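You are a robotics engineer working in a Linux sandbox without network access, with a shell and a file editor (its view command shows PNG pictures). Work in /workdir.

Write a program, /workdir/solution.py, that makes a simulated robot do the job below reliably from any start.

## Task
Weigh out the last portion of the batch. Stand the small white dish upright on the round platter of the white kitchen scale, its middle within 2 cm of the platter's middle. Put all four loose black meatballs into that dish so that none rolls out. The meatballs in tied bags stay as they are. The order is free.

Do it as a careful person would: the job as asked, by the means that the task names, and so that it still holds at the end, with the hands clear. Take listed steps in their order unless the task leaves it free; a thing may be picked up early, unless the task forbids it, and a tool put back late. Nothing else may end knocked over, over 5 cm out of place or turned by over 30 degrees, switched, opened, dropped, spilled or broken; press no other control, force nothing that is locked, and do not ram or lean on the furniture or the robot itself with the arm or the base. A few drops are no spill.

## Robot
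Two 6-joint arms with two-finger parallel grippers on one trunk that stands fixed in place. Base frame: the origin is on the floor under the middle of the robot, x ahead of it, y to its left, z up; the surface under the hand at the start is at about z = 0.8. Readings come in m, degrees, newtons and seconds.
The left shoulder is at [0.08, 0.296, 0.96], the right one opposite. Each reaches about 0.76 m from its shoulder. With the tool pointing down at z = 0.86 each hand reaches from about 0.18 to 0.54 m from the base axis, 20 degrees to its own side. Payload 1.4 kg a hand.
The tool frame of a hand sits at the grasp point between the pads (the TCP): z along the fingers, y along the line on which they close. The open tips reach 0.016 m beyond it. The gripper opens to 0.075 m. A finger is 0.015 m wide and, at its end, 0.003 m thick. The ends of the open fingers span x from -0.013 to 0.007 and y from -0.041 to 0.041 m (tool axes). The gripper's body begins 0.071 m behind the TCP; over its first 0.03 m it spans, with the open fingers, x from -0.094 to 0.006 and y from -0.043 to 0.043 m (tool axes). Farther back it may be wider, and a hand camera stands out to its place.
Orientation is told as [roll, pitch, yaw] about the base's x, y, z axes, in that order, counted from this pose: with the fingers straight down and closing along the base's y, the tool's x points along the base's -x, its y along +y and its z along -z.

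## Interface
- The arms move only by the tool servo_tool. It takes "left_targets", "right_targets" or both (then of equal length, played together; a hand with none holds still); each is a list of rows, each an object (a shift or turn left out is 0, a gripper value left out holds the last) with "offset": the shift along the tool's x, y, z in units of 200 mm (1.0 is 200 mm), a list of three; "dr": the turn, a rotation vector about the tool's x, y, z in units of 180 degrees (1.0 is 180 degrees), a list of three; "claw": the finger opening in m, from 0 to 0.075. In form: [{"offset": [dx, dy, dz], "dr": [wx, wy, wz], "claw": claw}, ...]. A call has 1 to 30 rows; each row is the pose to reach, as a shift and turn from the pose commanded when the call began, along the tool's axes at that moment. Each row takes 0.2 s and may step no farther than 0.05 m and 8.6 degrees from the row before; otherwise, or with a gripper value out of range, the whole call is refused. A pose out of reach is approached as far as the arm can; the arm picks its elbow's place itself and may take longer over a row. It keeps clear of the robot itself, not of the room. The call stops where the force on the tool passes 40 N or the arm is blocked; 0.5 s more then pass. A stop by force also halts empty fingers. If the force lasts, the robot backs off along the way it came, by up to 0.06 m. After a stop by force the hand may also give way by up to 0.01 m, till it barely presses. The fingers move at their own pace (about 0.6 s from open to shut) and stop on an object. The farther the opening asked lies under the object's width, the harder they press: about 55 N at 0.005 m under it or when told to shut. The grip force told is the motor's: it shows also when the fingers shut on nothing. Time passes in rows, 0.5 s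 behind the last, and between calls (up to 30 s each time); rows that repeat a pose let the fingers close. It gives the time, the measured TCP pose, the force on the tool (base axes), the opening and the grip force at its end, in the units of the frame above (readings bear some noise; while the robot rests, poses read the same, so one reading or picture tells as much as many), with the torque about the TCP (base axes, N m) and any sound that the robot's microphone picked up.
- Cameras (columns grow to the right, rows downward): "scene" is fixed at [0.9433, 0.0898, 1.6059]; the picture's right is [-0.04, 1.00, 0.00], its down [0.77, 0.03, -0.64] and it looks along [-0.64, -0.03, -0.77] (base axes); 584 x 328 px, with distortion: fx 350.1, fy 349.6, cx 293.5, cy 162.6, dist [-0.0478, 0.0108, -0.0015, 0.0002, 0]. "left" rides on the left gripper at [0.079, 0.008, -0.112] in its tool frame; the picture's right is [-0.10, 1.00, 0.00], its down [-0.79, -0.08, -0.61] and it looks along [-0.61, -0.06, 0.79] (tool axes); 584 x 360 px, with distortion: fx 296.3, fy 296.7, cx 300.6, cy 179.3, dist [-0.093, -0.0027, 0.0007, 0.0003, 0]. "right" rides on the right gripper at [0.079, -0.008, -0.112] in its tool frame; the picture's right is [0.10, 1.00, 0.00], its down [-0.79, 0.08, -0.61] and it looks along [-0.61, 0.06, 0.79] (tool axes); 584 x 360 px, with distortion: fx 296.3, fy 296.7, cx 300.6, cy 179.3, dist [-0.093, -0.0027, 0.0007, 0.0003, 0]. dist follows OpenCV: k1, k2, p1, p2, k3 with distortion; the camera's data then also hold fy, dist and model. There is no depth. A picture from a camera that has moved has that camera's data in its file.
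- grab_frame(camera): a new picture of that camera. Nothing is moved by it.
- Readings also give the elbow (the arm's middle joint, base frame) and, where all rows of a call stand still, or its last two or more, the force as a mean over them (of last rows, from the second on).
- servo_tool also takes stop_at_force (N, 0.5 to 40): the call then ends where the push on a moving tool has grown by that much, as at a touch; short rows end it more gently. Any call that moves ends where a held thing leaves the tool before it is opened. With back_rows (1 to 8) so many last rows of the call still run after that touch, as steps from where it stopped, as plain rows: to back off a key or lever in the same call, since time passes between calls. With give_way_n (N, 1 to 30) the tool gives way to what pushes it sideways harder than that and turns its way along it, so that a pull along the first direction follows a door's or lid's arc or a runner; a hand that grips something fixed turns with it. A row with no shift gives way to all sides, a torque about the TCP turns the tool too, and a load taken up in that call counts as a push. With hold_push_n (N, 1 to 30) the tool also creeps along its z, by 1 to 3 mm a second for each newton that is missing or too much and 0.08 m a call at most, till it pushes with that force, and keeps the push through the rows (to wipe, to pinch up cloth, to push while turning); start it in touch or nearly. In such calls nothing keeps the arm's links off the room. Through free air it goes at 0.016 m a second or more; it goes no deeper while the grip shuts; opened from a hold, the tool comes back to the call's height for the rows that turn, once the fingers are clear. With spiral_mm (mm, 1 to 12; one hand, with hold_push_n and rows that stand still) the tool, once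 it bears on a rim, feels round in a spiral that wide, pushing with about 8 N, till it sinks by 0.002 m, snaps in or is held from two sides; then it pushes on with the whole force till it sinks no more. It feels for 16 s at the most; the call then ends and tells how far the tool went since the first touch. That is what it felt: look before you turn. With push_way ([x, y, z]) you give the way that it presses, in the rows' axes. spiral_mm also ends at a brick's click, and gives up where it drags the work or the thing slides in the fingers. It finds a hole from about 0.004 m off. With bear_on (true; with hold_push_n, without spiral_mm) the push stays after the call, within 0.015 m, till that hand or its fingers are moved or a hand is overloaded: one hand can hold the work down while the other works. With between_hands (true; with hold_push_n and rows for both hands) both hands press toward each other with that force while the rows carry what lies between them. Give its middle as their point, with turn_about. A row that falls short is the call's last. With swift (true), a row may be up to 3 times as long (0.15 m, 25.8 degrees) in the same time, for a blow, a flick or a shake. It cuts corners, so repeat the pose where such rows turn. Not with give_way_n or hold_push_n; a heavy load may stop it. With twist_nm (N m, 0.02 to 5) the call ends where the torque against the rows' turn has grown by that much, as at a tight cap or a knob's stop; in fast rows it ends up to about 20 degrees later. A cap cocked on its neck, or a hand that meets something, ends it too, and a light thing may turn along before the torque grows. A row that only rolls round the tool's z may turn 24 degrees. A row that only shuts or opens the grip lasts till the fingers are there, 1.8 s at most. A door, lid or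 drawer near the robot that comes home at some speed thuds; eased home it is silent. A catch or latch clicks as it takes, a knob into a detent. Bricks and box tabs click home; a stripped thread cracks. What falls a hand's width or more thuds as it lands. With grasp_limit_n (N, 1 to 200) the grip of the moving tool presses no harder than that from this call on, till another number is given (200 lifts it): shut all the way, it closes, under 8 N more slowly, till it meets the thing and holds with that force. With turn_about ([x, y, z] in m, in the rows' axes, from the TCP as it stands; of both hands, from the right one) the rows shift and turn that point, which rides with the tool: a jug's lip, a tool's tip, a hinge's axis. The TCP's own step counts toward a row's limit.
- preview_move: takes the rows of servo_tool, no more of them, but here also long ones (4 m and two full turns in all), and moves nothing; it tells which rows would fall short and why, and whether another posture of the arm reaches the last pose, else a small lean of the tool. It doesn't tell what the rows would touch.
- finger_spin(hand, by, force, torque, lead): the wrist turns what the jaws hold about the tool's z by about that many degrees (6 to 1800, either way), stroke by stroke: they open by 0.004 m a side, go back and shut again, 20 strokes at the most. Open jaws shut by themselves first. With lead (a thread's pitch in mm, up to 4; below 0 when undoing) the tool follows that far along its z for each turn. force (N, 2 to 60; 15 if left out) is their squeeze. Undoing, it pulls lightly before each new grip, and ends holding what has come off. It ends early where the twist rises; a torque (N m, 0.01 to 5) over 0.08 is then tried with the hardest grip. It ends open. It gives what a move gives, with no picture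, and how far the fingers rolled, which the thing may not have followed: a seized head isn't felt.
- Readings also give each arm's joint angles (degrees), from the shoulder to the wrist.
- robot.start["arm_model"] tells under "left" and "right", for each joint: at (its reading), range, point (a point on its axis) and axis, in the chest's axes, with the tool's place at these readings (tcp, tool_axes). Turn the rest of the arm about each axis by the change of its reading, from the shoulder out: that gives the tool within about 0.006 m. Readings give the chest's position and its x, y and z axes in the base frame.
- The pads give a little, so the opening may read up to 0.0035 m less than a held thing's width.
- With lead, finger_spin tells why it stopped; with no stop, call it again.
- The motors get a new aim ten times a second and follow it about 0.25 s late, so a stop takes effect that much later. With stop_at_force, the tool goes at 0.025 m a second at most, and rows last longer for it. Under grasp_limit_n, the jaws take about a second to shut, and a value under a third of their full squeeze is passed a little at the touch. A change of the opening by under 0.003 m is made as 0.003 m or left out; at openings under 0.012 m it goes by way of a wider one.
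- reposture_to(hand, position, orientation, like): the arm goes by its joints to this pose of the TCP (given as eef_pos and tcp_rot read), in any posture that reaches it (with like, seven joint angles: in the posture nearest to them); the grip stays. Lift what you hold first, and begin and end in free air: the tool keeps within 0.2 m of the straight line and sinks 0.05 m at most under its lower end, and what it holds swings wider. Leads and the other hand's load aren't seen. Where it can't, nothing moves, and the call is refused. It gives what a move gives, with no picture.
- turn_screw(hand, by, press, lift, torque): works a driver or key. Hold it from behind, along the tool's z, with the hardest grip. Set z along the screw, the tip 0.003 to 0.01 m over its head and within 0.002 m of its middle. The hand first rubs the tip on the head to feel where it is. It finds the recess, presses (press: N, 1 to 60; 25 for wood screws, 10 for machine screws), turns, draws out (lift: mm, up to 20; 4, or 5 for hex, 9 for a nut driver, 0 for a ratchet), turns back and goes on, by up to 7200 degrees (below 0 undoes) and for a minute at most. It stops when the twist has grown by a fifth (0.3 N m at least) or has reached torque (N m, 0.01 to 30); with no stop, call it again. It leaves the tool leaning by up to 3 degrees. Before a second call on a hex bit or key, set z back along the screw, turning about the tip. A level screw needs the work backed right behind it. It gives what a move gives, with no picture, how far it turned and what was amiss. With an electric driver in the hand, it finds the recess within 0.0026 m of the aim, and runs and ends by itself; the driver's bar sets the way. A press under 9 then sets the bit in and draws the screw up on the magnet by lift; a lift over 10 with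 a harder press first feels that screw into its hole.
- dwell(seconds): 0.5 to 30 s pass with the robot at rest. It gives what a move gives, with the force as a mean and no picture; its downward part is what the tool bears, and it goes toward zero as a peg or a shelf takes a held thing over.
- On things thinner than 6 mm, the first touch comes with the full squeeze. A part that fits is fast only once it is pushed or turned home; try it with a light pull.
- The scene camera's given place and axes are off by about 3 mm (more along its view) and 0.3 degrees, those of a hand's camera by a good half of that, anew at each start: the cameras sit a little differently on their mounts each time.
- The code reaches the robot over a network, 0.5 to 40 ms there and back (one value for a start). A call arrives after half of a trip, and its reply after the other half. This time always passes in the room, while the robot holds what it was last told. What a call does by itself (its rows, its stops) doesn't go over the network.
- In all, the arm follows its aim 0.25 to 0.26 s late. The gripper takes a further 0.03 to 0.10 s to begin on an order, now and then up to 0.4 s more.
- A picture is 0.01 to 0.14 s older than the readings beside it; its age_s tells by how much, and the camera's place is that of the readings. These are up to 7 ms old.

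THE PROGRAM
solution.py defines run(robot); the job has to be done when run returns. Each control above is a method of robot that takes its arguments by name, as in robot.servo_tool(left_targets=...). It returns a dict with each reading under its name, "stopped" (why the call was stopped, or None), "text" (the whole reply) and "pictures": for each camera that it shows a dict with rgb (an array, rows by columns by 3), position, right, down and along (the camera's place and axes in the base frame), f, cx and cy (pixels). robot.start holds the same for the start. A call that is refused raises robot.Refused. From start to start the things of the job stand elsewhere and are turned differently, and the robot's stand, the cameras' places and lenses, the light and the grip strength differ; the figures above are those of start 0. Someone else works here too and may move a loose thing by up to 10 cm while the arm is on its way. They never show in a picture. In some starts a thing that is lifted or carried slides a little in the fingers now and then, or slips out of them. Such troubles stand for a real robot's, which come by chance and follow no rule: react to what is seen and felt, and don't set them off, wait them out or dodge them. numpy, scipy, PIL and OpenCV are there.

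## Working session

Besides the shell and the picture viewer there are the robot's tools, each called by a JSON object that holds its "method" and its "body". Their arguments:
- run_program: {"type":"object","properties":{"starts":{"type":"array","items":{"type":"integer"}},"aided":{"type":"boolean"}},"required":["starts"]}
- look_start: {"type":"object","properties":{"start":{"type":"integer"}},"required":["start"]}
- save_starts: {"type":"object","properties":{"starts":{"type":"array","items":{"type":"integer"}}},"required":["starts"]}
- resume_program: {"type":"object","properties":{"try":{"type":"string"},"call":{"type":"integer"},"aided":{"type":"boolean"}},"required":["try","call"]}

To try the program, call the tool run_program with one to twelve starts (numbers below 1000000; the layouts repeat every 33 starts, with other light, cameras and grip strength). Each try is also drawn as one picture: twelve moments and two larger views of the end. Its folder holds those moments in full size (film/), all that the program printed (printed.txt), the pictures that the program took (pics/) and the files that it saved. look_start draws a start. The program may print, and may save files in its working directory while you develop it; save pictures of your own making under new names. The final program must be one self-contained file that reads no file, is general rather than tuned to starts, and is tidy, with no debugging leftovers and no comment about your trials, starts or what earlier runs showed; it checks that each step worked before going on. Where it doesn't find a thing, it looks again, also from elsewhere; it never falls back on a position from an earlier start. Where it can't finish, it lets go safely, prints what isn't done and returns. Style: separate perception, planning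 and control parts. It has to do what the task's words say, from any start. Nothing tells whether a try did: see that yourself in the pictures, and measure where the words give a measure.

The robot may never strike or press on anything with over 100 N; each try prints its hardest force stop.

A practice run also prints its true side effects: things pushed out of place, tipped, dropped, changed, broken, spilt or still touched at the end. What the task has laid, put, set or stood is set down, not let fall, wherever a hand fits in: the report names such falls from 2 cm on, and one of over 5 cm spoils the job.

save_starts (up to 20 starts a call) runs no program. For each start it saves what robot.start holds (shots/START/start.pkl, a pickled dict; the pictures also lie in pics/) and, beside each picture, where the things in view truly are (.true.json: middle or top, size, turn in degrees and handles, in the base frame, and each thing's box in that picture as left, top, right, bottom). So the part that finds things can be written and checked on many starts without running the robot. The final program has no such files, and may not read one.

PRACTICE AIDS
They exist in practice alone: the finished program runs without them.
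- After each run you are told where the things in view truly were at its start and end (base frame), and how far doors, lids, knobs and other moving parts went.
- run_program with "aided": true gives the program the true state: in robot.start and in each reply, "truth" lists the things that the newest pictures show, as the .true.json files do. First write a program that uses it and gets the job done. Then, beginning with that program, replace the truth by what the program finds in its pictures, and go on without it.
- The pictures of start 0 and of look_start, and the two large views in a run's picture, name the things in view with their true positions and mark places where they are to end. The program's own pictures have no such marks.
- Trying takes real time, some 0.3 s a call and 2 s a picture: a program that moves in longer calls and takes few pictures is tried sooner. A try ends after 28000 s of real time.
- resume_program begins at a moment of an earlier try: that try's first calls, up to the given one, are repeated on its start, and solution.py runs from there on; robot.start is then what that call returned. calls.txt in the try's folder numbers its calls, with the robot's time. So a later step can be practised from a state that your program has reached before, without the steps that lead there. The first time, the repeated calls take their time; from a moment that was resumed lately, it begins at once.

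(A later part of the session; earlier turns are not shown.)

```bash
cd /workdir/dev && ls -la . src && cat build.sh && cat src/a_base.py src/b_perception.py
```

```text
.:
total 114968
drwxr-xr-x 3 agent agent     4096 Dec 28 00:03 .
drwxr-xr-x 8 agent agent     4096 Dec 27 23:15 ..
-rw-r--r-- 1 agent agent 48609023 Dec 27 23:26 ba.pkl
-rw-r--r-- 1 agent agent     5600 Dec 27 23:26 ba.py
-rwxr-xr-x 1 agent agent      412 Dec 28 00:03 build.sh
-rw-r--r-- 1 agent agent     2575 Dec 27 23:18 cam.py
-rw-r--r-- 1 agent agent     2434 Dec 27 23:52 common.py
-rw-r--r-- 1 agent agent     5060 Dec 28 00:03 debug_tail.py
-rw-r--r-- 1 agent agent     1428 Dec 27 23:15 e1.py
-rw-r--r-- 1 agent agent      608 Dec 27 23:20 e2.py
-rw-r--r-- 1 agent agent     2096 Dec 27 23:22 e3.py
-rw-r--r-- 1 agent agent     1236 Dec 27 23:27 errfit.py
-rw-r--r-- 1 agent agent     2140 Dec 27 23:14 kin.py
-rw-r--r-- 1 agent agent     1659 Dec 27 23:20 mot.py
-rw-r--r-- 1 agent agent 69019677 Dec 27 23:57 prep.pkl
-rw-r--r-- 1 agent agent     1005 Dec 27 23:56 prep.py
-rw-r--r-- 1 agent agent      974 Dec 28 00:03 show.py
drwxr-xr-x 2 agent agent     4096 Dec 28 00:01 src
-rw-r--r-- 1 agent agent     1665 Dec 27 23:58 t_balls.py
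-rw-r--r-- 1 agent agent     1814 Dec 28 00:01 t_plan.py
-rw-r--r-- 1 agent agent     1065 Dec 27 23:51 t_search.py
-rw-r--r-- 1 agent agent     1769 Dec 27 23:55 t_tour.py

src:
total 76
drwxr-xr-x 2 agent agent  4096 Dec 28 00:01 .
drwxr-xr-x 3 agent agent  4096 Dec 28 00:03 ..
-rw-r--r-- 1 agent agent  9187 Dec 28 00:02 a_base.py
-rw-r--r-- 1 agent agent 17353 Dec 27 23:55 b_perception.py
-rw-r--r-- 1 agent agent  7466 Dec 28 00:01 c_eyes.py
-rw-r--r-- 1 agent agent 10597 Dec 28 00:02 d_planning.py
-rw-r--r-- 1 agent agent  3372 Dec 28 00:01 e_control.py
-rw-r--r-- 1 agent agent  9245 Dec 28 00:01 f_job.py
#!/bin/bash
cd /workdir/dev
python3 - "$@" <<'P'
import sys,glob
parts=[open(f).read().strip('\n') for f in sorted(glob.glob('src/*.py'))]
s='\n\n\n'.join(parts)+'\n'
if 'final' not in sys.argv: s+=open('debug_tail.py').read()
for extra in sys.argv[1:]:
    if extra.endswith('.py'): s+=open(extra).read()
compile(s,'solution.py','exec'); open('../solution.py','w').write(s); print(len(s.split('\n')),'lines')
P
"""Stand the small dish on the scale's platter and set the four loose meatballs into it.

The left arm does the job and the right arm stays out of its way. The parts are:
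  models      the shapes of the things and of the hand, and the arm's kinematics
  perception  finds the things in pictures and learns how far the arm's readings are off
  planning    picks reachable grips and paths that keep clear of the things
  control     moves an arm through the play of its joints
  job         looks, does the next step, checks it, and repeats
Lengths are in metres, joint angles in degrees, and places in the base frame.
"""
import copy
from collections import namedtuple

import cv2
import numpy as np
from scipy import fft
from scipy.spatial.transform import Rotation

# ======================================================================== models

TABLE = 0.8
UP = np.array([0.0, 0.0, 1.0])
DOWN_POSE = np.diag([-1.0, 1.0, -1.0])
WORK_AREA = ((0.18, 0.98), (-0.45, 0.44))
SIDE_LIMIT, SIDE_HEIGHT = 0.4, 0.94
PARKING = np.array([0.27, -0.4, 1.0])
NO_POINTS = np.zeros((0, 3))
SHOULDER = np.eye(6)[1]

BALL_COUNT = 4
BALL_RADIUS = 0.013
DISH_RADIUS, DISH_HEIGHT = 0.042, 0.029
DISH_WALL = 0.0025
DISH_SECTION = np.array([(0, 0.0018), (0.019, 0.0018), (0.0255, 0.004), (0.031, 0.0087),
                         (0.0358, 0.0145), (0.0392, 0.022), (0.0408, 0.0285)])
PLATTER_RADIUS, PLATTER_HEIGHT = 0.0697, 0.0378
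SCALE_BOX, SCALE_OFFSET, SCALE_HEIGHT = (0.114, 0.08, 0.02), -0.035, 0.032
TRAY_BOX, TRAY_OPENING, TRAY_HEIGHT = (0.1628, 0.1113, 0.0415), (0.1502, 0.0977, 0.029), 0.048
TRAY_SECTION = np.array([(0, 0.046), (0.002, 0.0485), (0.014, 0.0485), (0.024, 0.005), (0.028, 0.0)])
TRAY_FLOOR = 0.0015

# A finger in the tool frame: z, x of its far edge, thickness. Its near face is flat.
FINGER = np.array([(0.016, -0.005, 0.0025), (0.0, -0.017, 0.0045), (-0.012, -0.026, 0.0065),
                   (-0.03, -0.039, 0.014), (-0.05, -0.062, 0.022), (-0.064, -0.094, 0.023)])
FINGER_FACE = 0.0065
FULLY_OPEN = 0.075

# Where a ball's centre and the dish's wall lie in the tool frame when they are held.
BALL_GRIP, RIM_GRIP = np.array([-0.002, 0.0, 0.009]), np.array([-0.003, 0.0, 0.008])
RIM_POINT, RIM_SLOPE = np.array([0.0385, 0.0, 0.021]), 22.0


def unit(v):
    return v / np.maximum(np.linalg.norm(v, axis=-1, keepdims=True), 1e-12)


def turn(rotvec):
    """Rotation matrices of rotation vectors in degrees."""
    rotvec = np.asarray(rotvec, float)
    matrices = Rotation.from_rotvec(np.radians(rotvec).reshape(-1, 3)).as_matrix()
    return matrices.reshape(rotvec.shape[:-1] + (3, 3))


def turn_about(axis, degrees):
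    return turn(np.asarray(degrees, float)[..., None] * np.eye(3)[axis])


def rotvec_of(matrix):
    """Rotation vectors in radians."""
    return Rotation.from_matrix(matrix.reshape(-1, 3, 3)).as_rotvec().reshape(matrix.shape[:-1])


def tool_axes(heading, pitch, lean=0.0):
    """The tool's axes with the fingers swung forward by pitch and sideways by lean."""
    return turn_about(2, heading) @ turn_about(0, lean) @ turn_about(1, -np.asarray(pitch)) @ DOWN_POSE


def axes_of(pose):
    """A thing's pose is x, y, z of its foot, its tilt about x and y, and its yaw."""
    return turn([pose[3], pose[4], 0.0]) @ turn_about(2, pose[5])


def to_base(pose, points):
    return points @ axes_of(pose).T + pose[:3]


def to_local(pose, points):
    return (points - pose[:3]) @ axes_of(pose)


def standing(x, y, z=TABLE, yaw=0.0):
    return np.array([x, y, z, 0.0, 0.0, yaw])


def box_distance(xy, box):
    """Signed distance from a rounded rectangle given as half length, half width, corner radius."""
    d = np.abs(xy[..., :2]) - (np.array(box[:2]) - box[2])
    return np.linalg.norm(np.maximum(d, 0), axis=-1) + np.minimum(d.max(-1), 0) - box[2]


def section_distance(a, b, section):
    """Distance of the points (a, b) from a polyline."""
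    best = np.full(np.shape(a), np.inf)
    for start, step in zip(section[:-1], np.diff(section, axis=0)):
        da, db = a - start[0], b - start[1]
        t = np.clip((da * step[0] + db * step[1]) / (step @ step), 0, 1)
        best = np.minimum(best, np.hypot(da - t * step[0], db - t * step[1]))
    return best


def finger_points(opening, levels):
    """Points on both fingers in the tool frame, as [finger, level, point, xyz]."""
    far = np.interp(-levels, -FINGER[:, 0], FINGER[:, 1])
    thick = np.interp(-levels, -FINGER[:, 0], FINGER[:, 2])
    across = np.array([0, 0.5, 1, 0, 0.5, 1])
    outer = np.array([0, 0, 0, 1, 1, 0.8])
    x = FINGER_FACE + (far - FINGER_FACE)[:, None] * across
    y = opening / 2 + thick[:, None] * outer
    finger = np.stack([x, y, np.broadcast_to(levels[:, None], x.shape)], -1)
    return np.stack([finger, finger * [1, -1, 1]])


def hand_points(opening):
    """Points on the fingers, the gripper's body and the camera with its stalk, in the tool frame."""
    body = [(x, y, z) for x in (-0.094, -0.044, 0.0065) for y in np.linspace(-0.055, 0.055, 7)
            for z in (-0.07, -0.09)]
    stalk = [(x, 0.005, -0.125) for x in np.linspace(-0.01, 0.07, 7)]
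    camera = [(0.086 + x, 0.009 + y, -0.121 + z) for x in (-0.015, 0, 0.015) for y in (-0.015, 0.015)
              for z in (-0.015, 0, 0.015)]
    fingers = finger_points(opening, np.linspace(0.016, -0.064, 15)).reshape(-1, 3)
    return np.vstack([fingers, body, stalk, camera])


def arm_parts(kinematics, joints, opening):
    """The links, the gripper and the fingers of an arm, each as points of a convex body."""
    tcp, tool, _, knuckles = kinematics.chain(joints)
    corners = np.vstack([np.eye(3), -np.eye(3)])
    links = [np.vstack([a + 0.06 * corners, b + 0.06 * corners]) for a, b in zip(knuckles[:-1], knuckles[1:])]
    return links + [hand_points(opening) @ tool.T + tcp]


class Kinematics:
    """An arm as its readings tell it. Every method takes one set of joint angles or a batch."""

    ELBOW_LEAST = 27.0
    HOME = np.array([0.0, 27.0, 93.0, 60.0, 90.0, 0.0])

    def __init__(self, start, hand):
        model = start['arm_model'][hand]
        chest, origin = np.array(start['chest axes'], float).T, np.array(start['chest position'])
        self.used = [i for i, axis in enumerate(model['axis']) if any(axis)]
        self.at = np.array(model['at'])[self.used]
        self.points = np.array(model['point'])[self.used] @ chest.T + origin
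        self.axes = unit(np.array(model['axis'])[self.used] @ chest.T)
        self.tcp = chest @ np.array(model['tcp']) + origin
        self.tool = Rotation.from_matrix(chest @ np.array(model['tool_axes']).T).as_matrix()
        self.low, self.high = (np.array(model['range'], float)[self.used] + [4.0, -4.0]).T
        self.low[2] = self.ELBOW_LEAST

    def chain(self, q):
        """The TCP, the tool's axes, and each joint's axis and point."""
        turns = turn((q - self.at)[..., None] * self.axes)
        rot, shift, axes, points = np.eye(3), np.zeros(q.shape[:-1] + (3,)), [], []
        for i, point in enumerate(self.points):
            points.append(rot @ point + shift)
            rot = rot @ turns[..., i, :, :]
            shift = points[-1] - rot @ point
            axes.append(rot @ self.axes[i])
        return rot @ self.tcp + shift, rot @ self.tool, np.stack(axes, -2), np.stack(points, -2)

    def forward(self, q):
        return self.chain(q)[:2]

    def inverse(self, position, axes, seed=None):
        """Joint angles for tool poses, and whether each pose is within reach."""
        q = np.broadcast_to(self.HOME if seed is None else seed, np.shape(position)[:-1] + (6,)).copy()
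        for _ in range(40):
            tcp, tool, joint_axes, joint_points = self.chain(q)
            error = np.concatenate([position - tcp, 0.2 * rotvec_of(axes @ np.swapaxes(tool, -1, -2))], -1)
            reached = np.linalg.norm(error, axis=-1) < 2e-4
            if reached.all():
                break
            rows = np.concatenate([np.cross(joint_axes, tcp[..., None, :] - joint_points), 0.2 * joint_axes], -1)
            normal = rows @ np.swapaxes(rows, -1, -2) + 1e-5 * np.eye(6)
            step = np.degrees(np.linalg.solve(normal, rows @ error[..., None])[..., 0])
            step /= np.maximum(1, np.abs(step).max(-1, keepdims=True) / 20)
            q = np.clip(q + step, self.low, self.high)
        return q, reached

    def at_ease(self, q):
        """Whether joint angles leave some travel for corrections."""
        margin = np.array([3.0, 3.0, 9.0, 3.0, 3.0, 6.0])
        return np.all((q > self.low + margin) & (q < self.high - margin), -1)

    def corrected(self, offsets, shift, twist):
        """The arm with offsets on its joints' readings, a shift of the whole and a twist of the tool."""
        arm = copy.copy(self)
        arm.at = self.at - offsets
        shift = shift + self.forward(self.HOME)[0] - arm.forward(self.HOME)[0]
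        arm.points, arm.tcp, arm.tool = self.points + shift, self.tcp + shift, self.tool @ turn(twist)
        return arm

    def heading(self, position):
        """The direction from the shoulder to a place."""
        d = np.asarray(position) - self.points[0]
        return np.degrees(np.arctan2(d[..., 1], d[..., 0]))


# ==================================================================== perception

# Edge points of a thing in its own frame. Seen from the camera along a tangent, the right side is
# the darker one where the sign is 1, the lighter one where it is -1, and either where it is 0.
Outline = namedtuple('Outline', 'points tangents signs')


def join(*outlines):
    return Outline(*(np.concatenate(part) for part in zip(*outlines)))


def ring(count):
    angles = (np.arange(count) + 0.5) * 2 * np.pi / count
    return np.stack([np.cos(angles), np.sin(angles), np.zeros(count)], -1)


def circle_outline(radius, z, sign, count):
    return Outline(radius * ring(count) + z * UP, np.cross(UP, ring(count)), np.full(count, sign))


def line_outline(start, end, sign, count):
    tangent = unit(np.subtract(end, start))
    return Outline(np.linspace(start, end, count), np.tile(tangent, (count, 1)), np.full(count, sign))


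def box_outline(box, z, sign, spacing):
    a, b, radius = box[0] - box[2], box[1] - box[2], box[2]
    corners = circle_outline(radius, z, sign, 4 * round(np.pi * radius / 2 / spacing))
    corners.points[:, :2] += np.sign(corners.points[:, :2]) * [a, b]
    sides = [line_outline((s * a, s * box[1], z), (-s * a, s * box[1], z), sign, round(2 * a / spacing))
             for s in (-1, 1)]
    ends = [line_outline((s * box[0], -s * b, z), (s * box[0], s * b, z), sign, round(2 * b / spacing))
            for s in (-1, 1)]
    return join(corners, *sides, *ends)


def key_strip_outline(z=0.0286):
    return join(line_outline((-0.129, -0.07, z), (-0.129, 0.066, z), 1, 36),
                line_outline((-0.1025, -0.07, z), (-0.1025, 0.066, z), -1, 36),
                line_outline((-0.124, 0.003, z), (-0.107, 0.003, z), 1, 8),
                line_outline((-0.124, 0.064, z), (-0.107, 0.064, z), -1, 6),
                line_outline((-0.124, -0.0735, z), (-0.107, -0.0735, z), -1, 8))


def fingertip_outline():
    """The edges of the open fingers as the hand's camera sees them, in the tool frame."""
    corners = np.array([(0.0065, 0.044, -0.012), (0.0065, 0.04, 0.0145), (0.004, 0.0378, 0.0155),
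                        (-0.0065, 0.0375, 0.014), (-0.026, 0.0375, -0.012)])
    return join(*(line_outline(a * (1, side, 1), b * (1, side, 1), -side, count)
                  for side in (1, -1) for a, b, count in zip(corners[:-1], corners[1:], (12, 3, 8, 8))))


OUTLINES = {
    'tray': join(box_outline(TRAY_BOX, 0.046, 1, 0.011), box_outline(TRAY_BOX, 0.046, 0, 0.016),
                 box_outline(TRAY_OPENING, TRAY_HEIGHT, -1, 0.011)),
    'scale': join(circle_outline(PLATTER_RADIUS, PLATTER_HEIGHT, 1, 50), key_strip_outline()),
    'dish': circle_outline(DISH_RADIUS - DISH_WALL / 2, DISH_HEIGHT, 0, 60),
    'ball': circle_outline(BALL_RADIUS, 0.0, -1, 32),
    'fingers': fingertip_outline(),
}
ROUGHNESS = {'tray': 0.0005, 'scale': 0.0005, 'dish': 0.001, 'ball': 0.0012, 'fingers': 0.0002}
RIMS = {'tray': (TRAY_OPENING, 0.013, TRAY_HEIGHT), 'dish': ((DISH_RADIUS - DISH_WALL,) * 3, DISH_WALL, DISH_HEIGHT)}


class View:
    """One picture with its camera. A hand's picture also has the arm's joint readings."""

    def __init__(self, picture, joints=None):
        self.joints = joints
        self.position = np.array(picture['position'], float)
        self.axes = Rotation.from_matrix(np.array([picture[k] for k in ('right', 'down', 'along')]).T).as_matrix()
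        self.focal = np.array([picture['f'], picture.get('fy', picture['f'])])
        self.centre = np.array([picture['cx'], picture['cy']])
        self.dist = np.array(picture.get('dist', np.zeros(5)), float)
        self.light = np.log(picture['rgb'].astype(np.float32).mean(2) + 15)
        self.free = np.zeros(self.light.shape, np.uint8)
        self.free[2:-2, 2:-2] = 1

    def placed(self, position, axes):
        view = copy.copy(self)
        view.position, view.axes = position, axes
        return view

    def project(self, points):
        local = (points - self.position) @ self.axes
        depth = np.maximum(local[..., 2], 1e-4)
        x, y = local[..., 0] / depth, local[..., 1] / depth
        r2 = np.minimum(x * x + y * y, 2.5)
        k1, k2, p1, p2, k3 = self.dist
        gain = 1 + r2 * (k1 + r2 * (k2 + r2 * k3))
        return np.stack([x * gain + 2 * p1 * x * y + p2 * (r2 + 2 * x * x),
                         y * gain + p1 * (r2 + 2 * y * y) + 2 * p2 * x * y], -1) * self.focal + self.centre

    def scale(self, points):
        """Pixels per metre at these points."""
        return self.focal[0] / np.linalg.norm(points - self.position, axis=-1)

    def facing(self, points):
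        """Axes at these points whose z points at the camera."""
        z = unit(self.position - points)
        x = unit(np.cross(z, self.axes[:, 1]))
        return np.stack([x, np.cross(z, x), z], -1)

    def sees(self, points):
        """Whether points fall within the picture and clear of the robot."""
        return sample(self.free, self.project(points), cv2.INTER_NEAREST) > 0

    def cover(self, points, margin):
        """Leave out the part of the picture that a convex body takes up."""
        points = points[(points - self.position) @ self.axes[:, 2] > 0.01]
        if len(points):
            hull = cv2.convexHull(np.clip(self.project(points), -4000, 4000).round().astype(np.int32))
            cv2.fillConvexPoly(self.free, hull, 0)
            cv2.polylines(self.free, [hull], True, 0, 2 * margin)

    def gradient(self, blur):
        smooth = cv2.GaussianBlur(self.light, (0, 0), blur)
        return np.dstack([cv2.Sobel(smooth, -1, 1, 0), cv2.Sobel(smooth, -1, 0, 1)]) * (blur / 8)

    def flat_slopes(self, grid, faint):
        """Slopes of brightness over a level grid, as complex numbers whose size saturates above faint."""
        flat = cv2.GaussianBlur(sample(self.light, self.project(grid)), (0, 0), 0.8)
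        slope = (cv2.Sobel(flat, -1, 0, 1) + 1j * cv2.Sobel(flat, -1, 1, 0)) / 8 * self.sees(grid)
        return (slope / (np.abs(slope) + faint)).astype(np.complex64)


def sample(image, pixels, interpolation=cv2.INTER_LINEAR):
    flat = np.clip(pixels, -9999, 9999).astype(np.float32).reshape(-1, 2)
    padded = np.resize(flat, (len(flat) // 1024 + 1, 1024, 2))
    values = cv2.remap(image, padded, None, interpolation)
    return values.reshape(-1, *image.shape[2:])[:len(flat)].reshape(pixels.shape[:-1] + image.shape[2:])


GRID_STEP = 0.002


def ground_grid(z, area=WORK_AREA):
    x, y = np.meshgrid(np.arange(*area[0], GRID_STEP), np.arange(*area[1], GRID_STEP), indexing='ij')
    return np.stack([x, y, np.full_like(x, z)], -1)


def best_place(grid, scores, foot, yaw=0.0):
    x, y, _ = grid[np.unravel_index(scores.argmax(), scores.shape)]
    return scores.max(), standing(x, y, foot, yaw)


def search_outline(view, name, yaws):
    """The score and the pose of the best fit of an outline anywhere on the table."""
    points, tangents, signs = OUTLINES[name]
    grid = ground_grid(TABLE)
    size = [cv2.getOptimalDFTSize(n + int(np.linalg.norm(points, axis=1).max() / GRID_STEP)) for n in grid.shape[:2]]
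    layers = []
    for z, signed in set(zip(points[:, 2], signs != 0)):
        slopes = view.flat_slopes(grid + z * UP, 0.04)
        field = slopes if signed else slopes ** 2 / (np.abs(slopes) + 1e-6)
        layers.append(((points[:, 2] == z) & ((signs != 0) == signed), fft.fft2(field, size)))
    found = []
    for yaw in yaws:
        rot = turn_about(2, yaw).T
        cells = np.round(points @ rot / GRID_STEP).astype(int)[:, :2]
        lefts = tangents @ rot @ [1j, -1, 0]
        weights = np.where(signs == 0, lefts ** 2, signs * lefts) / len(signs)
        total = 0
        for members, spectrum in layers:
            kernel = np.zeros(size, np.complex64)
            np.add.at(kernel, tuple(cells[members].T), weights[members])
            total = total + spectrum * np.conj(fft.fft2(kernel))
        found.append(best_place(grid, fft.ifft2(total).real[:grid.shape[0], :grid.shape[1]], TABLE, yaw))
    return max(found, key=lambda pair: pair[0])


def search_dish(view, foot, allowed):
    """The score and the pose of the ring of the dish's size whose weaker half is clearest."""
    grid = ground_grid(foot + DISH_HEIGHT)
    slopes = view.flat_slopes(grid, 0.004)
    votes = []
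    for x, y, _ in ring(24):
        across = slopes * np.complex64(x - 1j * y)
        radial = np.abs(across.real) - np.abs(across.imag)
        radii = (DISH_RADIUS + np.array([-0.004, -0.002, 0, 0.002])) / GRID_STEP
        votes.append(np.max([np.roll(radial, (-round(r * x), -round(r * y)), (0, 1)) for r in radii], 0))
    return best_place(grid, np.sort(votes, 0)[:12].mean(0) * allowed(grid), foot)


def edge_strength(slope, signs):
    return np.where(signs == 0, np.abs(slope), -slope * signs)


def nearest_edges(gradient, pixels, normals, signs, reach):
    """How far along its normal the strongest edge within reach lies from each pixel, and how clear it is."""
    offsets = reach[:, None] * np.linspace(-1, 1, 33)
    slopes = sample(gradient, pixels[:, None] + offsets[..., None] * normals[:, None], cv2.INTER_CUBIC)
    strength = edge_strength((slopes * normals[:, None]).sum(-1), signs[:, None])
    best = strength.argmax(1)
    clear = np.tanh(np.maximum(strength.max(1) - 0.005, 0) / 0.02) * (best % 32 > 0)
    return offsets[np.arange(len(best)), best], clear


def align_edges(view, pixels, normals, signs, motions):
    """The mix of the possible motions of these pixels that lays them best on edges, by random search."""
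    random = np.random.default_rng(0)
    _, sizes, ways = np.linalg.svd(np.einsum('nik,ni->nk', motions, normals), full_matrices=False)
    ways = ways[sizes > np.sqrt(len(pixels)) * 0.6]
    motions = (motions @ ways.T).reshape(len(pixels) * 2, len(ways))
    mean, spread = np.zeros(len(ways)), np.eye(len(ways))
    for _ in range(14 if len(ways) else 0):
        mixes = random.multivariate_normal(mean, spread, 1200)
        moves = (mixes @ motions.T).reshape(len(mixes), -1, 2)
        blur = np.clip(0.4 * (moves * normals).sum(-1).std(0).mean(), 1.0, 6.0)
        slopes = sample(view.gradient(blur) * view.free[..., None], pixels + moves)
        strength = np.tanh(edge_strength((slopes * normals).sum(-1), signs) / 0.1) * np.where(signs == 0, 0.7, 1)
        best = mixes[np.argsort((mixes ** 2).sum(1) * 0.7 - strength.sum(1))[:60]]
        mean, spread = best.mean(0), np.atleast_2d(np.cov(best.T)) * 1.3
    return mean @ ways


def spread_of(shift, turned):
    return np.concatenate([np.broadcast_to(shift, 3), np.broadcast_to(turned, 3)])


class Estimate:
    """A Kalman filter over the errors of the arm and the cameras, and over the poses of the things."""

    ERRORS = {'joints': np.array([0.7, 1.0, 0.8, 3.5, 1.8, 1.8]), 'arm': spread_of(0.004, 0.4),
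              'mount': spread_of((0.0015, 0.0015, 0.002), 0.2), 'scene': spread_of((0.003, 0.003, 0.006), 0.3)}
    DRIFT = {'arm': spread_of(0.0008, 0.2), 'scene': spread_of(0.0002, 0.0)}
    FRESH = {'tray': spread_of((0.008, 0.008, 0.0005), (0.1, 0.1, 2.5)),
             'scale': spread_of((0.008, 0.008, 0.0005), (0.1, 0.1, 2.5)),
             'dish': spread_of((0.005, 0.005, 0.0007), (0.5, 0.5, 0.0)),
             'ball': spread_of((0.003, 0.003, 0.001), 0.0)}
    IN_HAND = spread_of(0.005, (8.0, 8.0, 0.0))
    ROWS = {name: i for i, name in enumerate([*ERRORS, *FRESH])}

    def __init__(self, kinematics):
        self.kinematics = kinematics
        self.state = np.zeros((len(self.ROWS), 6))
        self.cov = np.diag(np.concatenate([*self.ERRORS.values(), *self.FRESH.values()]) ** 2)
        self.known = set()

    def __getitem__(self, name):
        return self.state[self.ROWS[name]].copy()

    def place(self, name, pose, spread=None):
        """Start anew with a thing at about this pose."""
        block = slice(6 * self.ROWS[name], 6 * self.ROWS[name] + 6)
        self.state[self.ROWS[name]] = pose
        self.cov[block, :] = self.cov[:, block] = 0
        self.cov[block, block] = np.diag((self.FRESH[name] if spread is None else spread) ** 2)
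        self.known.add(name)

    def loosen(self, name, spread):
        block = slice(6 * self.ROWS[name], 6 * self.ROWS[name] + 6)
        self.cov[block, block] += np.diag(spread ** 2)

    def moved(self, step):
        other = copy.copy(self)
        other.state = self.state + step.reshape(-1, 6)
        return other

    def arm(self):
        """The kinematics that tell where the tool truly is."""
        return self.kinematics.corrected(self['joints'], self['arm'][:3], self['arm'][3:])

    def camera(self, view):
        """The view with its camera where it truly is."""
        error = self['scene' if view.joints is None else 'mount']
        position, axes = view.position + view.axes @ error[:3], view.axes @ turn(error[3:])
        if view.joints is not None:
            read, read_axes = self.kinematics.forward(view.joints)
            true, true_axes = self.arm().forward(view.joints)
            position, axes = true + true_axes @ read_axes.T @ (position - read), true_axes @ read_axes.T @ axes
        return view.placed(position, axes)

    def in_sight(self, camera, points):
        """Whether the camera sees these points past the robot and past the rims of the tray and the dish."""
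        visible = camera.sees(points)
        for name in self.known & set(RIMS):
            opening, width, height = RIMS[name]
            local, eye = to_local(self[name], points), to_local(self[name], camera.position)
            at_rim = local + (eye - local) * ((height - local[..., 2:]) / (eye[2] - local[..., 2:]))
            gap = box_distance(at_rim, opening)
            visible &= (local[..., 2] > height - 0.004) | np.where(box_distance(local, opening) < 0, gap < 0, gap > width)
        return visible

    def edges(self, view, names):
        """The camera, and the points and tangents of these things' outlines in the base frame."""
        camera, points, tangents = self.camera(view), [], []
        for name in names:
            if name == 'fingers':
                origin, axes = self.arm().forward(view.joints)
            else:
                origin = self[name][:3]
                axes = camera.facing(origin) if name == 'ball' else axes_of(self[name])
            points.append(OUTLINES[name].points @ axes.T + origin)
            tangents.append(OUTLINES[name].tangents @ axes.T)
        return camera, np.vstack(points), np.vstack(tangents)

    def linearised(self, view, names, root):
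        """The outlines' pixels, their normals, how root's columns move them, their visibility and their scale."""
        camera, points, tangents = self.edges(view, names)
        pixels = camera.project(points)
        normals = unit(camera.project(points + 1e-4 * tangents) - pixels)[:, ::-1] * [-1, 1]
        shifted = [self.moved(0.01 * column).edges(view, names) for column in root.T]
        motions = np.stack([(other.project(moved) - pixels) / 0.01 for other, moved, _ in shifted], -1)
        return pixels, normals, motions, self.in_sight(camera, points), camera.scale(points)

    def fitted(self, view, names):
        """The estimate after this picture, and for each thing in sight the share of its outline that fits."""
        owners = np.concatenate([np.full(len(OUTLINES[name].signs), i) for i, name in enumerate(names)])
        signs = np.concatenate([OUTLINES[name].signs for name in names])
        roughness = np.array([ROUGHNESS[name] for name in names])[owners]
        sizes = np.sqrt(np.diag(self.cov)) + 1e-12
        values, vectors = np.linalg.eigh(self.cov / np.outer(sizes, sizes))
        root = sizes[:, None] * vectors[:, values > 1e-9] * np.sqrt(values[values > 1e-9])
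        count = root.shape[1]
        pixels, normals, motions, visible, _ = self.linearised(view, names, root)
        if not visible.any():
            return self, {}
        mix = np.zeros(count + len(names))
        mix[:count] = align_edges(view, pixels[visible], normals[visible], signs[visible], motions[visible])
        pixels, normals, motions, visible, scale = self.moved(root @ mix[:count]).linearised(view, names, root)
        noise = np.hypot(0.5, roughness * scale)
        swelling = np.eye(len(names))[owners] * noise[:, None] * 0.7
        rows = np.hstack([np.einsum('nik,ni->nk', motions, normals), swelling])
        gradient, origin = view.gradient(0.9), mix.copy()
        for slack in (3.0, 2.0, 1.0, 1.0):
            shift = rows @ (mix - origin)
            offsets, clear = nearest_edges(gradient, pixels + shift[:, None] * normals, normals, signs, slack + 2 * noise)
            target = offsets + rows @ mix
            for _ in range(3):
                misfit = (target - rows @ mix) / noise
                weights = 0.3 * visible * clear / (1 + misfit ** 2) / noise ** 2
                information = np.eye(len(mix)) + rows.T @ (rows * weights[:, None])
                mix = np.linalg.solve(information, rows.T @ (weights * target))
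        result = self.moved(root @ mix[:count])
        result.cov = root @ np.linalg.inv(information)[:count, :count] @ root.T
        fits = clear * (np.abs(misfit) < 1.5)
        return result, {name: fits[visible & (owners == i)].mean() for i, name in enumerate(names)
                        if visible[owners == i].mean() > 0.3}
```

```bash
cd /workdir/dev && cat src/c_eyes.py src/d_planning.py
```

```text
def resting_spots(estimate, place):
    """A grid of the centres that a ball can have in the tray, in the dish, or elsewhere on the table."""
    if place == 'dish':
        local = ground_grid(0.0, ((-0.03, 0.031),) * 2).reshape(-1, 3)
        local = local[np.linalg.norm(local, axis=1) < DISH_RADIUS - BALL_RADIUS]
        heights = np.arange(0.04, 0.01, -0.0005)
        gaps = section_distance(np.linalg.norm(local, axis=1)[:, None], heights, DISH_SECTION)
        local[:, 2] = heights[(gaps < BALL_RADIUS).argmax(1)]
        return to_base(estimate['dish'], local)
    spots = ground_grid(TABLE + BALL_RADIUS).reshape(-1, 3)
    from_rim = box_distance(to_local(estimate['tray'], spots), TRAY_OPENING)
    if place == 'tray':
        return spots[from_rim < -0.018] + TRAY_FLOOR * UP
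    on_scale = to_local(estimate['scale'], spots)
    spots[box_distance(on_scale - [SCALE_OFFSET, 0, 0], SCALE_BOX) < -0.005, 2] += SCALE_HEIGHT
    spots[np.linalg.norm(on_scale[:, :2], axis=1) < PLATTER_RADIUS, 2] = TABLE + PLATTER_HEIGHT + BALL_RADIUS
    return spots[(from_rim > 0.005) & (np.linalg.norm((spots - estimate['dish'][:3])[:, :2], axis=1) > 0.036)]


def ball_outlines(camera, centres, radius, count=20):
    return centres[:, None] + radius * ring(count) @ np.swapaxes(camera.facing(centres), 1, 2)


def share_in_sight(estimate, camera, centres):
    return estimate.in_sight(camera, ball_outlines(camera, centres, BALL_RADIUS)).mean(1)


def ball_scores(estimate, camera, spots):
    """How much of a sharp outline of a ball's size each spot has, less what is light within it."""
    outlines = ball_outlines(camera, spots, BALL_RADIUS)
    visible = estimate.in_sight(camera, outlines)
    centres = camera.project(spots)[:, None]
    spokes = camera.project(outlines) - centres
    ways, gradient, votes = unit(spokes), camera.gradient(1.0), 0
    for share in np.linspace(0.8, 1.2, 7):
        slopes = sample(gradient, centres + share * spokes)
        outward = (slopes * ways).sum(-1) - np.abs(slopes[..., 0] * ways[..., 1] - slopes[..., 1] * ways[..., 0])
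        votes = np.maximum(votes, np.tanh(outward / 0.07) * (1 - 5 * (share - 1) ** 2))
    core = np.median(sample(camera.light, centres + 0.4 * spokes), axis=1, keepdims=True)
    light = np.clip((sample(camera.light, centres + 0.7 * spokes) - core - 0.25) / 0.3, 0, 1)
    return ((votes - 1.5 * light) * visible).sum(1) / np.maximum(visible.sum(1), 14)


def find_balls(estimate, camera, spots, least):
    """The centres of the balls at these spots that score at least that much, the clearest first."""
    spots = spots[estimate.in_sight(camera, spots)]
    cores = np.median(sample(camera.light, camera.project(ball_outlines(camera, spots, 0.5 * BALL_RADIUS, 8))), axis=1)
    spots = spots[cores < np.percentile(camera.light, 90) - 0.65]
    scores, found = ball_scores(estimate, camera, spots), []
    while scores.max(initial=0) > least:
        distances = np.linalg.norm(spots - spots[scores.argmax()], axis=1)
        weights = np.maximum(scores - 0.85 * scores.max(), 0) * (distances < 0.006)
        found.append((weights @ spots / weights.sum(), scores.max()))
        scores = scores * (distances > 1.5 * BALL_RADIUS)
    return found


def cover_hand(view, tcp, axes, opening):
    """Leave the gripper out of its own camera's picture."""
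    body = np.array([(x, y, z) for x in (-0.094, 0.0065) for y in (-0.055, 0.055) for z in (-0.064, -0.09)])
    for levels in (FINGER[:3, 0], FINGER[2:, 0]):
        for finger in finger_points(opening, levels):
            view.cover(finger.reshape(-1, 3) @ axes.T + tcp, 5)
    view.cover(body @ axes.T + tcp, 5)


class Eyes:
    """Takes pictures and keeps the estimate up to date with them."""

    FITS = 0.45
    CLEAR_BALL = 0.48

    def __init__(self, robot, arm, other_arm):
        self.robot, self.arm, self.other_arm = robot, arm, other_arm
        self.estimate = Estimate(arm.kinematics)

    def take(self, camera):
        """A new picture in which the robot itself is covered."""
        picture = self.robot.grab_frame(camera=camera)['pictures'][camera]
        if camera == 'scene':
            view = View(picture)
            self.estimate.loosen('scene', Estimate.DRIFT['scene'])
            for part in (arm_parts(self.estimate.arm(), self.arm.joints, self.arm.opening)
                         + arm_parts(self.other_arm.kinematics, self.other_arm.joints, FULLY_OPEN)):
                self.estimate.camera(view).cover(part, 3)
            return view
        view = View(picture, self.arm.joints)
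        self.estimate.loosen('arm', Estimate.DRIFT['arm'])
        if self.arm.opening > FULLY_OPEN - 0.0005:
            fitted, fits = self.estimate.fitted(view, ['fingers'])
            if fits.get('fingers', 0) > 0.7:
                self.estimate = fitted
        cover_hand(self.estimate.camera(view), *self.estimate.arm().forward(view.joints), self.arm.opening)
        return view

    def track(self, view):
        """Correct the estimate by the things that fit the picture; give those and the ones that don't fit."""
        names, missed = sorted(self.estimate.known), set()
        while names:
            fitted, fits = self.estimate.fitted(view, names)
            worst = min(fits, key=fits.get, default=None)
            if worst is None or fits[worst] >= self.FITS:
                self.estimate = fitted
                return set(fits), missed
            names.remove(worst)
            missed.add(worst)
        return set(), missed

    def search(self, view, name):
        """Look for a thing all over the table, and forget it if it isn't found."""
        camera = self.estimate.camera(view)
        self.estimate.known.discard(name)
        if name != 'dish':
            score, pose = search_outline(camera, name, range(-180, 180, 4) if name == 'scale' else range(-90, 90, 3))
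        elif 'scale' in self.estimate.known:
            def from_scale(grid):
                return box_distance(to_local(self.estimate['scale'], grid) - [SCALE_OFFSET, 0, 0], SCALE_BOX)
            score, pose = max(search_dish(camera, TABLE, lambda grid: from_scale(grid) > 0.02),
                              search_dish(camera, TABLE + PLATTER_HEIGHT, lambda grid: from_scale(grid) < 0),
                              key=lambda pair: pair[0])
        else:
            return
        if score > {'scale': 0.45, 'tray': 0.33, 'dish': 0.65}[name]:
            self.estimate.place(name, pose)

    def look(self, camera, search=False):
        """Take a picture and learn from it. With search, things that are unknown or have moved are sought."""
        view = self.take(camera)
        before = copy.deepcopy(self.estimate)
        seen, missed = self.track(view)
        wanted = [name for name in ('scale', 'tray', 'dish')
                  if name not in self.estimate.known or (name in missed and camera == 'scene')]
        if search and wanted:
            self.estimate = before
            for name in wanted:
                self.search(view, name)
            seen, missed = self.track(view)
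            self.estimate.known -= missed & set(wanted)
        return Sight(self.estimate.camera(view), seen, missed)

    def balls(self, sight, place):
        least = 0.3 if place == 'dish' else self.CLEAR_BALL
        return [centre for centre, _ in find_balls(self.estimate, sight.camera, resting_spots(self.estimate, place), least)]


Sight = namedtuple('Sight', 'camera seen missed')


# ====================================================================== planning

# A pose of the tool at a thing: the TCP's offset from the thing, the tool's axes, the way from there
# to where the approach begins, and the opening that the fingers have room for.
Grip = namedtuple('Grip', 'offset axes retreat opening')


class Setback(Exception):
    """A step can't be done or didn't work."""


class Obstacles:
    """The things that the hand and its load have to keep clear of."""

    def __init__(self, estimate, balls=(), without=()):
        self.poses = {name: estimate[name] for name in estimate.known - {'ball', *without}}
        self.balls = list(balls)

    def distance(self, points):
        """Signed distances of points from the things. A floor counts as a little farther than it is."""
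        z = points[..., 2]
        gaps = [z - TABLE + 0.002, np.maximum(SIDE_LIMIT - points[..., 1], z - SIDE_HEIGHT)]
        if 'tray' in self.poses:
            local = to_local(self.poses['tray'], points)
            inset = -box_distance(local, TRAY_BOX)
            gaps.append(self.from_section(inset, local[..., 2], TRAY_SECTION))
        if 'dish' in self.poses:
            local = to_local(self.poses['dish'], points)
            radius = np.linalg.norm(local[..., :2], axis=-1)
            gaps.append(self.from_section(radius, local[..., 2], DISH_SECTION) - DISH_WALL / 2)
        if 'scale' in self.poses:
            local = to_local(self.poses['scale'], points)
            gaps.append(np.maximum(box_distance(local - [SCALE_OFFSET, 0, 0], SCALE_BOX), local[..., 2] - PLATTER_HEIGHT))
        gaps += [np.linalg.norm(points - ball, axis=-1) - BALL_RADIUS + 0.002 for ball in self.balls]
        return np.min(gaps, 0)

    @staticmethod
    def from_section(across, z, section):
        beneath = z < np.interp(across, *section.T, left=-1, right=-1)
        return section_distance(across, z, section) * np.where(beneath, -1, 1)

    def room(self, tcps, axes, points):
        """The least distance of points in the tool frame from the things, for each tool pose."""
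        return self.distance(points @ np.swapaxes(axes, 1, 2) + tcps[:, None]).min(1)


def combinations(*ranges):
    return [values.ravel() for values in np.meshgrid(*ranges, indexing='ij')]


def angle_between(axes, other):
    return np.degrees(np.linalg.norm(rotvec_of(axes @ other.T), axis=-1))


def ball_points(centre):
    ways = unit(np.array([way for way in np.array(combinations(*[(-1, 0, 1)] * 3)).T if way.any()], float))
    return centre + BALL_RADIUS * ways


def dish_points():
    return np.vstack([(radius + DISH_WALL / 2) * ring(12) + (z - 0.0018) * UP for radius, z in DISH_SECTION[1::2]]
                     + [DISH_RADIUS * ring(12) + DISH_HEIGHT * UP])


class Planner:
    """Plans from the arm's present joint angles, with the arm and the things as they are now estimated."""

    def __init__(self, kinematics, joints, obstacles):
        self.kinematics, self.joints, self.obstacles = kinematics, joints, obstacles
        self.tcp, self.axes = kinematics.forward(joints)

    def choose(self, thing, offsets, axes, retreats, costs, opening, wanted=0.007, least=-0.002):
        """The cost and the best of these grips. Each millimetre that is lacking of the wanted room costs one."""
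        costs = costs + 0.012 * angle_between(axes, self.axes)
        points, best = hand_points(opening), (np.inf, None)
        for batch in np.array_split(np.argsort(costs), len(costs) // 150 + 1):
            if costs[batch[0]] >= best[0]:
                break
            usable = np.ones(len(batch), bool)
            for share in (0, 1):
                q, reached = self.kinematics.inverse(thing + offsets[batch] + share * retreats[batch], axes[batch])
                usable &= reached & self.kinematics.at_ease(q)
            batch = batch[usable]
            if len(batch):
                room = np.min([self.obstacles.room(thing + offsets[batch] + share * retreats[batch], axes[batch], points)
                               for share in (0, 0.15, 0.35, 0.65)], 0)
                totals = np.where(room > least, costs[batch] + 1000 * np.maximum(wanted - room, 0), np.inf)
                i = batch[totals.argmin()]
                best = min(best, (totals.min(), Grip(offsets[i], axes[i], retreats[i], opening)), key=lambda pair: pair[0])
        return best

    @staticmethod
    def best_of(choices, purpose):
        cost, grip = min(choices, key=lambda pair: pair[0])
        if np.isinf(cost):
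            raise Setback(f'no room or reach to {purpose}')
        return grip

    def orientations(self, place, headings, pitches, leans):
        """Axes of the tool at a place, and a cost that grows as they depart from straight down."""
        heading, pitch, lean = combinations(headings, pitches, leans)
        costs = 0.005 * np.abs(heading) + 0.04 * np.abs(pitch) + 0.08 * np.abs(lean)
        return tool_axes(self.kinematics.heading(place) + heading, pitch, lean), costs

    def lookout(self, place, distance):
        """Joint angles at which the hand's camera has a clear view of a place."""
        axes, costs = self.orientations(place, (-30, 0, 30), range(0, 60, 4), (0,))
        offsets = -axes @ [0.15 * distance, 0, distance]
        grip = self.best_of([self.choose(place, offsets, axes, 0 * offsets, costs, FULLY_OPEN, 0.03, 0.02)], 'look')
        return self.joints_at(place + grip.offset, grip.axes)

    def take_ball(self, ball):
        axes, costs = self.orientations(ball, range(-90, 91, 10), range(-15, 51, 3), (-12, -6, 0, 6, 12))
        retreats = -axes[..., 2] * (0.062 / -axes[:, 2, 2])[:, None]
        options = [(BALL_GRIP, 0.044, 0.0), (BALL_GRIP, 0.038, 1.5), (BALL_GRIP + [0.002, 0, 0.001], 0.038, 2.5)]
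        return self.best_of([self.choose(ball, -axes @ point, axes, retreats, costs + extra, opening)
                             for point, opening, extra in options], 'take a meatball')

    def serve_ball(self, dish, spots, held, width):
        """Where and how to let go of a ball that is held at this point of the tool: as low as there is room."""
        for other in self.obstacles.balls:
            apart = np.linalg.norm((spots - other)[:, :2], axis=1)
            on_top = other[2] + np.sqrt(np.maximum((2 * BALL_RADIUS) ** 2 - apart ** 2, 0))
            spots[:, 2] = np.maximum(spots[:, 2], np.where(apart < 2 * BALL_RADIUS, on_top, 0))
        spots = spots[np.linalg.norm((spots - dish)[:, :2], axis=1) < 0.0235]
        lowest = []
        for spot in spots[np.argsort(spots[:, 2] - 0.1 * np.linalg.norm((spots - dish)[:, :2], axis=1))]:
            if len(lowest) < 4 and all(np.linalg.norm(spot - other) > 0.007 for other in lowest):
                lowest.append(spot)
        axes, costs = self.orientations(dish, range(-75, 76, 15), range(0, 51, 5), (-15, 0, 15))
        which, drop, way = combinations(range(len(lowest)), (0.004, 0.008, 0.012, 0.016), range(len(axes)))
        centres = np.array(lowest)[which] + drop[:, None] * UP
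        retreats = 0.045 * unit(UP - 1.5 * axes[way, :, 2])
        costs = costs[way] + 500 * drop + 1000 * (np.array(lowest)[which, 2] - lowest[0][2])
        choice = self.choose(dish, centres - dish - axes[way] @ held, axes[way], retreats, costs, width + 0.009, 0.004)
        return self.best_of([choice], 'set the meatball into the dish')

    def take_dish(self, dish, goal):
        """A pinch on the rim, with the fingers along the wall, that also lets the dish be set down at the goal."""
        azimuth, spin = combinations(range(0, 360, 10), (-90, 90))
        around = turn_about(2, azimuth)
        axes = around @ turn_about(1, RIM_SLOPE) @ turn_about(2, spin) @ DOWN_POSE
        offsets = around @ RIM_POINT - axes @ RIM_GRIP
        q, reached = self.kinematics.inverse(goal + offsets, axes)
        reached &= self.kinematics.at_ease(q)
        costs = np.zeros(len(axes))
        for way in (-90, 90):
            costs[spin == way] = 0 if reached[spin == way].any() else np.inf
        tilt = axes_of(np.append(dish[:5], 0))
        axes, offsets = tilt @ axes, offsets @ tilt.T
        costs += 0.02 * np.abs(self.kinematics.inverse(dish[:3] + offsets, axes)[0][:, 5])
        return self.best_of([self.choose(dish[:3], offsets, axes, -0.06 * axes[..., 2], costs, 0.03)], 'take the dish')

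    def set_dish(self, goal, dish):
        """The tool's pose that stands the held dish, now at this pose, upright on the goal."""
        outward, sideways, _ = turn_about(2, self.kinematics.heading(goal)).T
        yaw, tilt = combinations(range(0, 360, 6), (0, 3, 6, 9))
        level = turn(-tilt[:, None] * sideways) @ turn_about(2, yaw) @ axes_of(dish).T
        axes, offsets = level @ self.axes, level @ (self.tcp - dish[:3])
        retreats = np.tile(0.025 * UP - 0.012 * outward, (len(axes), 1))
        return self.best_of([self.choose(goal, offsets, axes, retreats, 1.0 * tilt, 0.022)], 'set the dish down')

    def joints_at(self, tcp, axes):
        q, reached = self.kinematics.inverse(tcp, axes)
        if not np.all(reached):
            raise Setback('a pose is out of reach')
        return q

    def line(self, tcp, axes):
        """A joint path that takes the tool along a straight line."""
        shares = np.linspace(0, 1, 7)[1:, None]
        turns = turn(shares * np.degrees(rotvec_of(axes @ self.axes.T)))
        return self.joints_at(self.tcp + shares * (tcp - self.tcp), turns @ self.axes)

    def rise(self, height):
        """A joint path straight up, along which the fingers swing outward as far as the reach calls for."""
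        sideways = turn_about(2, self.kinematics.heading(self.tcp))[:, 1]
        for swing in range(0, 30, 2):
            try:
                return self.line(self.tcp + height * UP, turn(-swing * sideways) @ self.axes)
            except Setback:
                continue
        return np.array([self.joints - height / 0.008 * SHOULDER])

    def transit(self, goal, points):
        """A joint path to the goal, arched by the shoulder no more than it takes to clear the things."""
        shares = np.linspace(0, 1, 21)[:, None]
        paths = [self.joints + shares * (goal - self.joints) - arch * np.sin(np.pi * shares) ** 0.6 * SHOULDER
                 for arch in (0, 2, 4, 6, 9, 12, 16, 22)]
        for path in paths:
            room = self.obstacles.room(*self.kinematics.forward(path), points)
            if np.all(room >= np.minimum(0.018, np.interp(shares[:, 0], (0, 1), room[[0, -1]])) - 0.002):
                return path[1:]
        raise Setback('no clear path')
```

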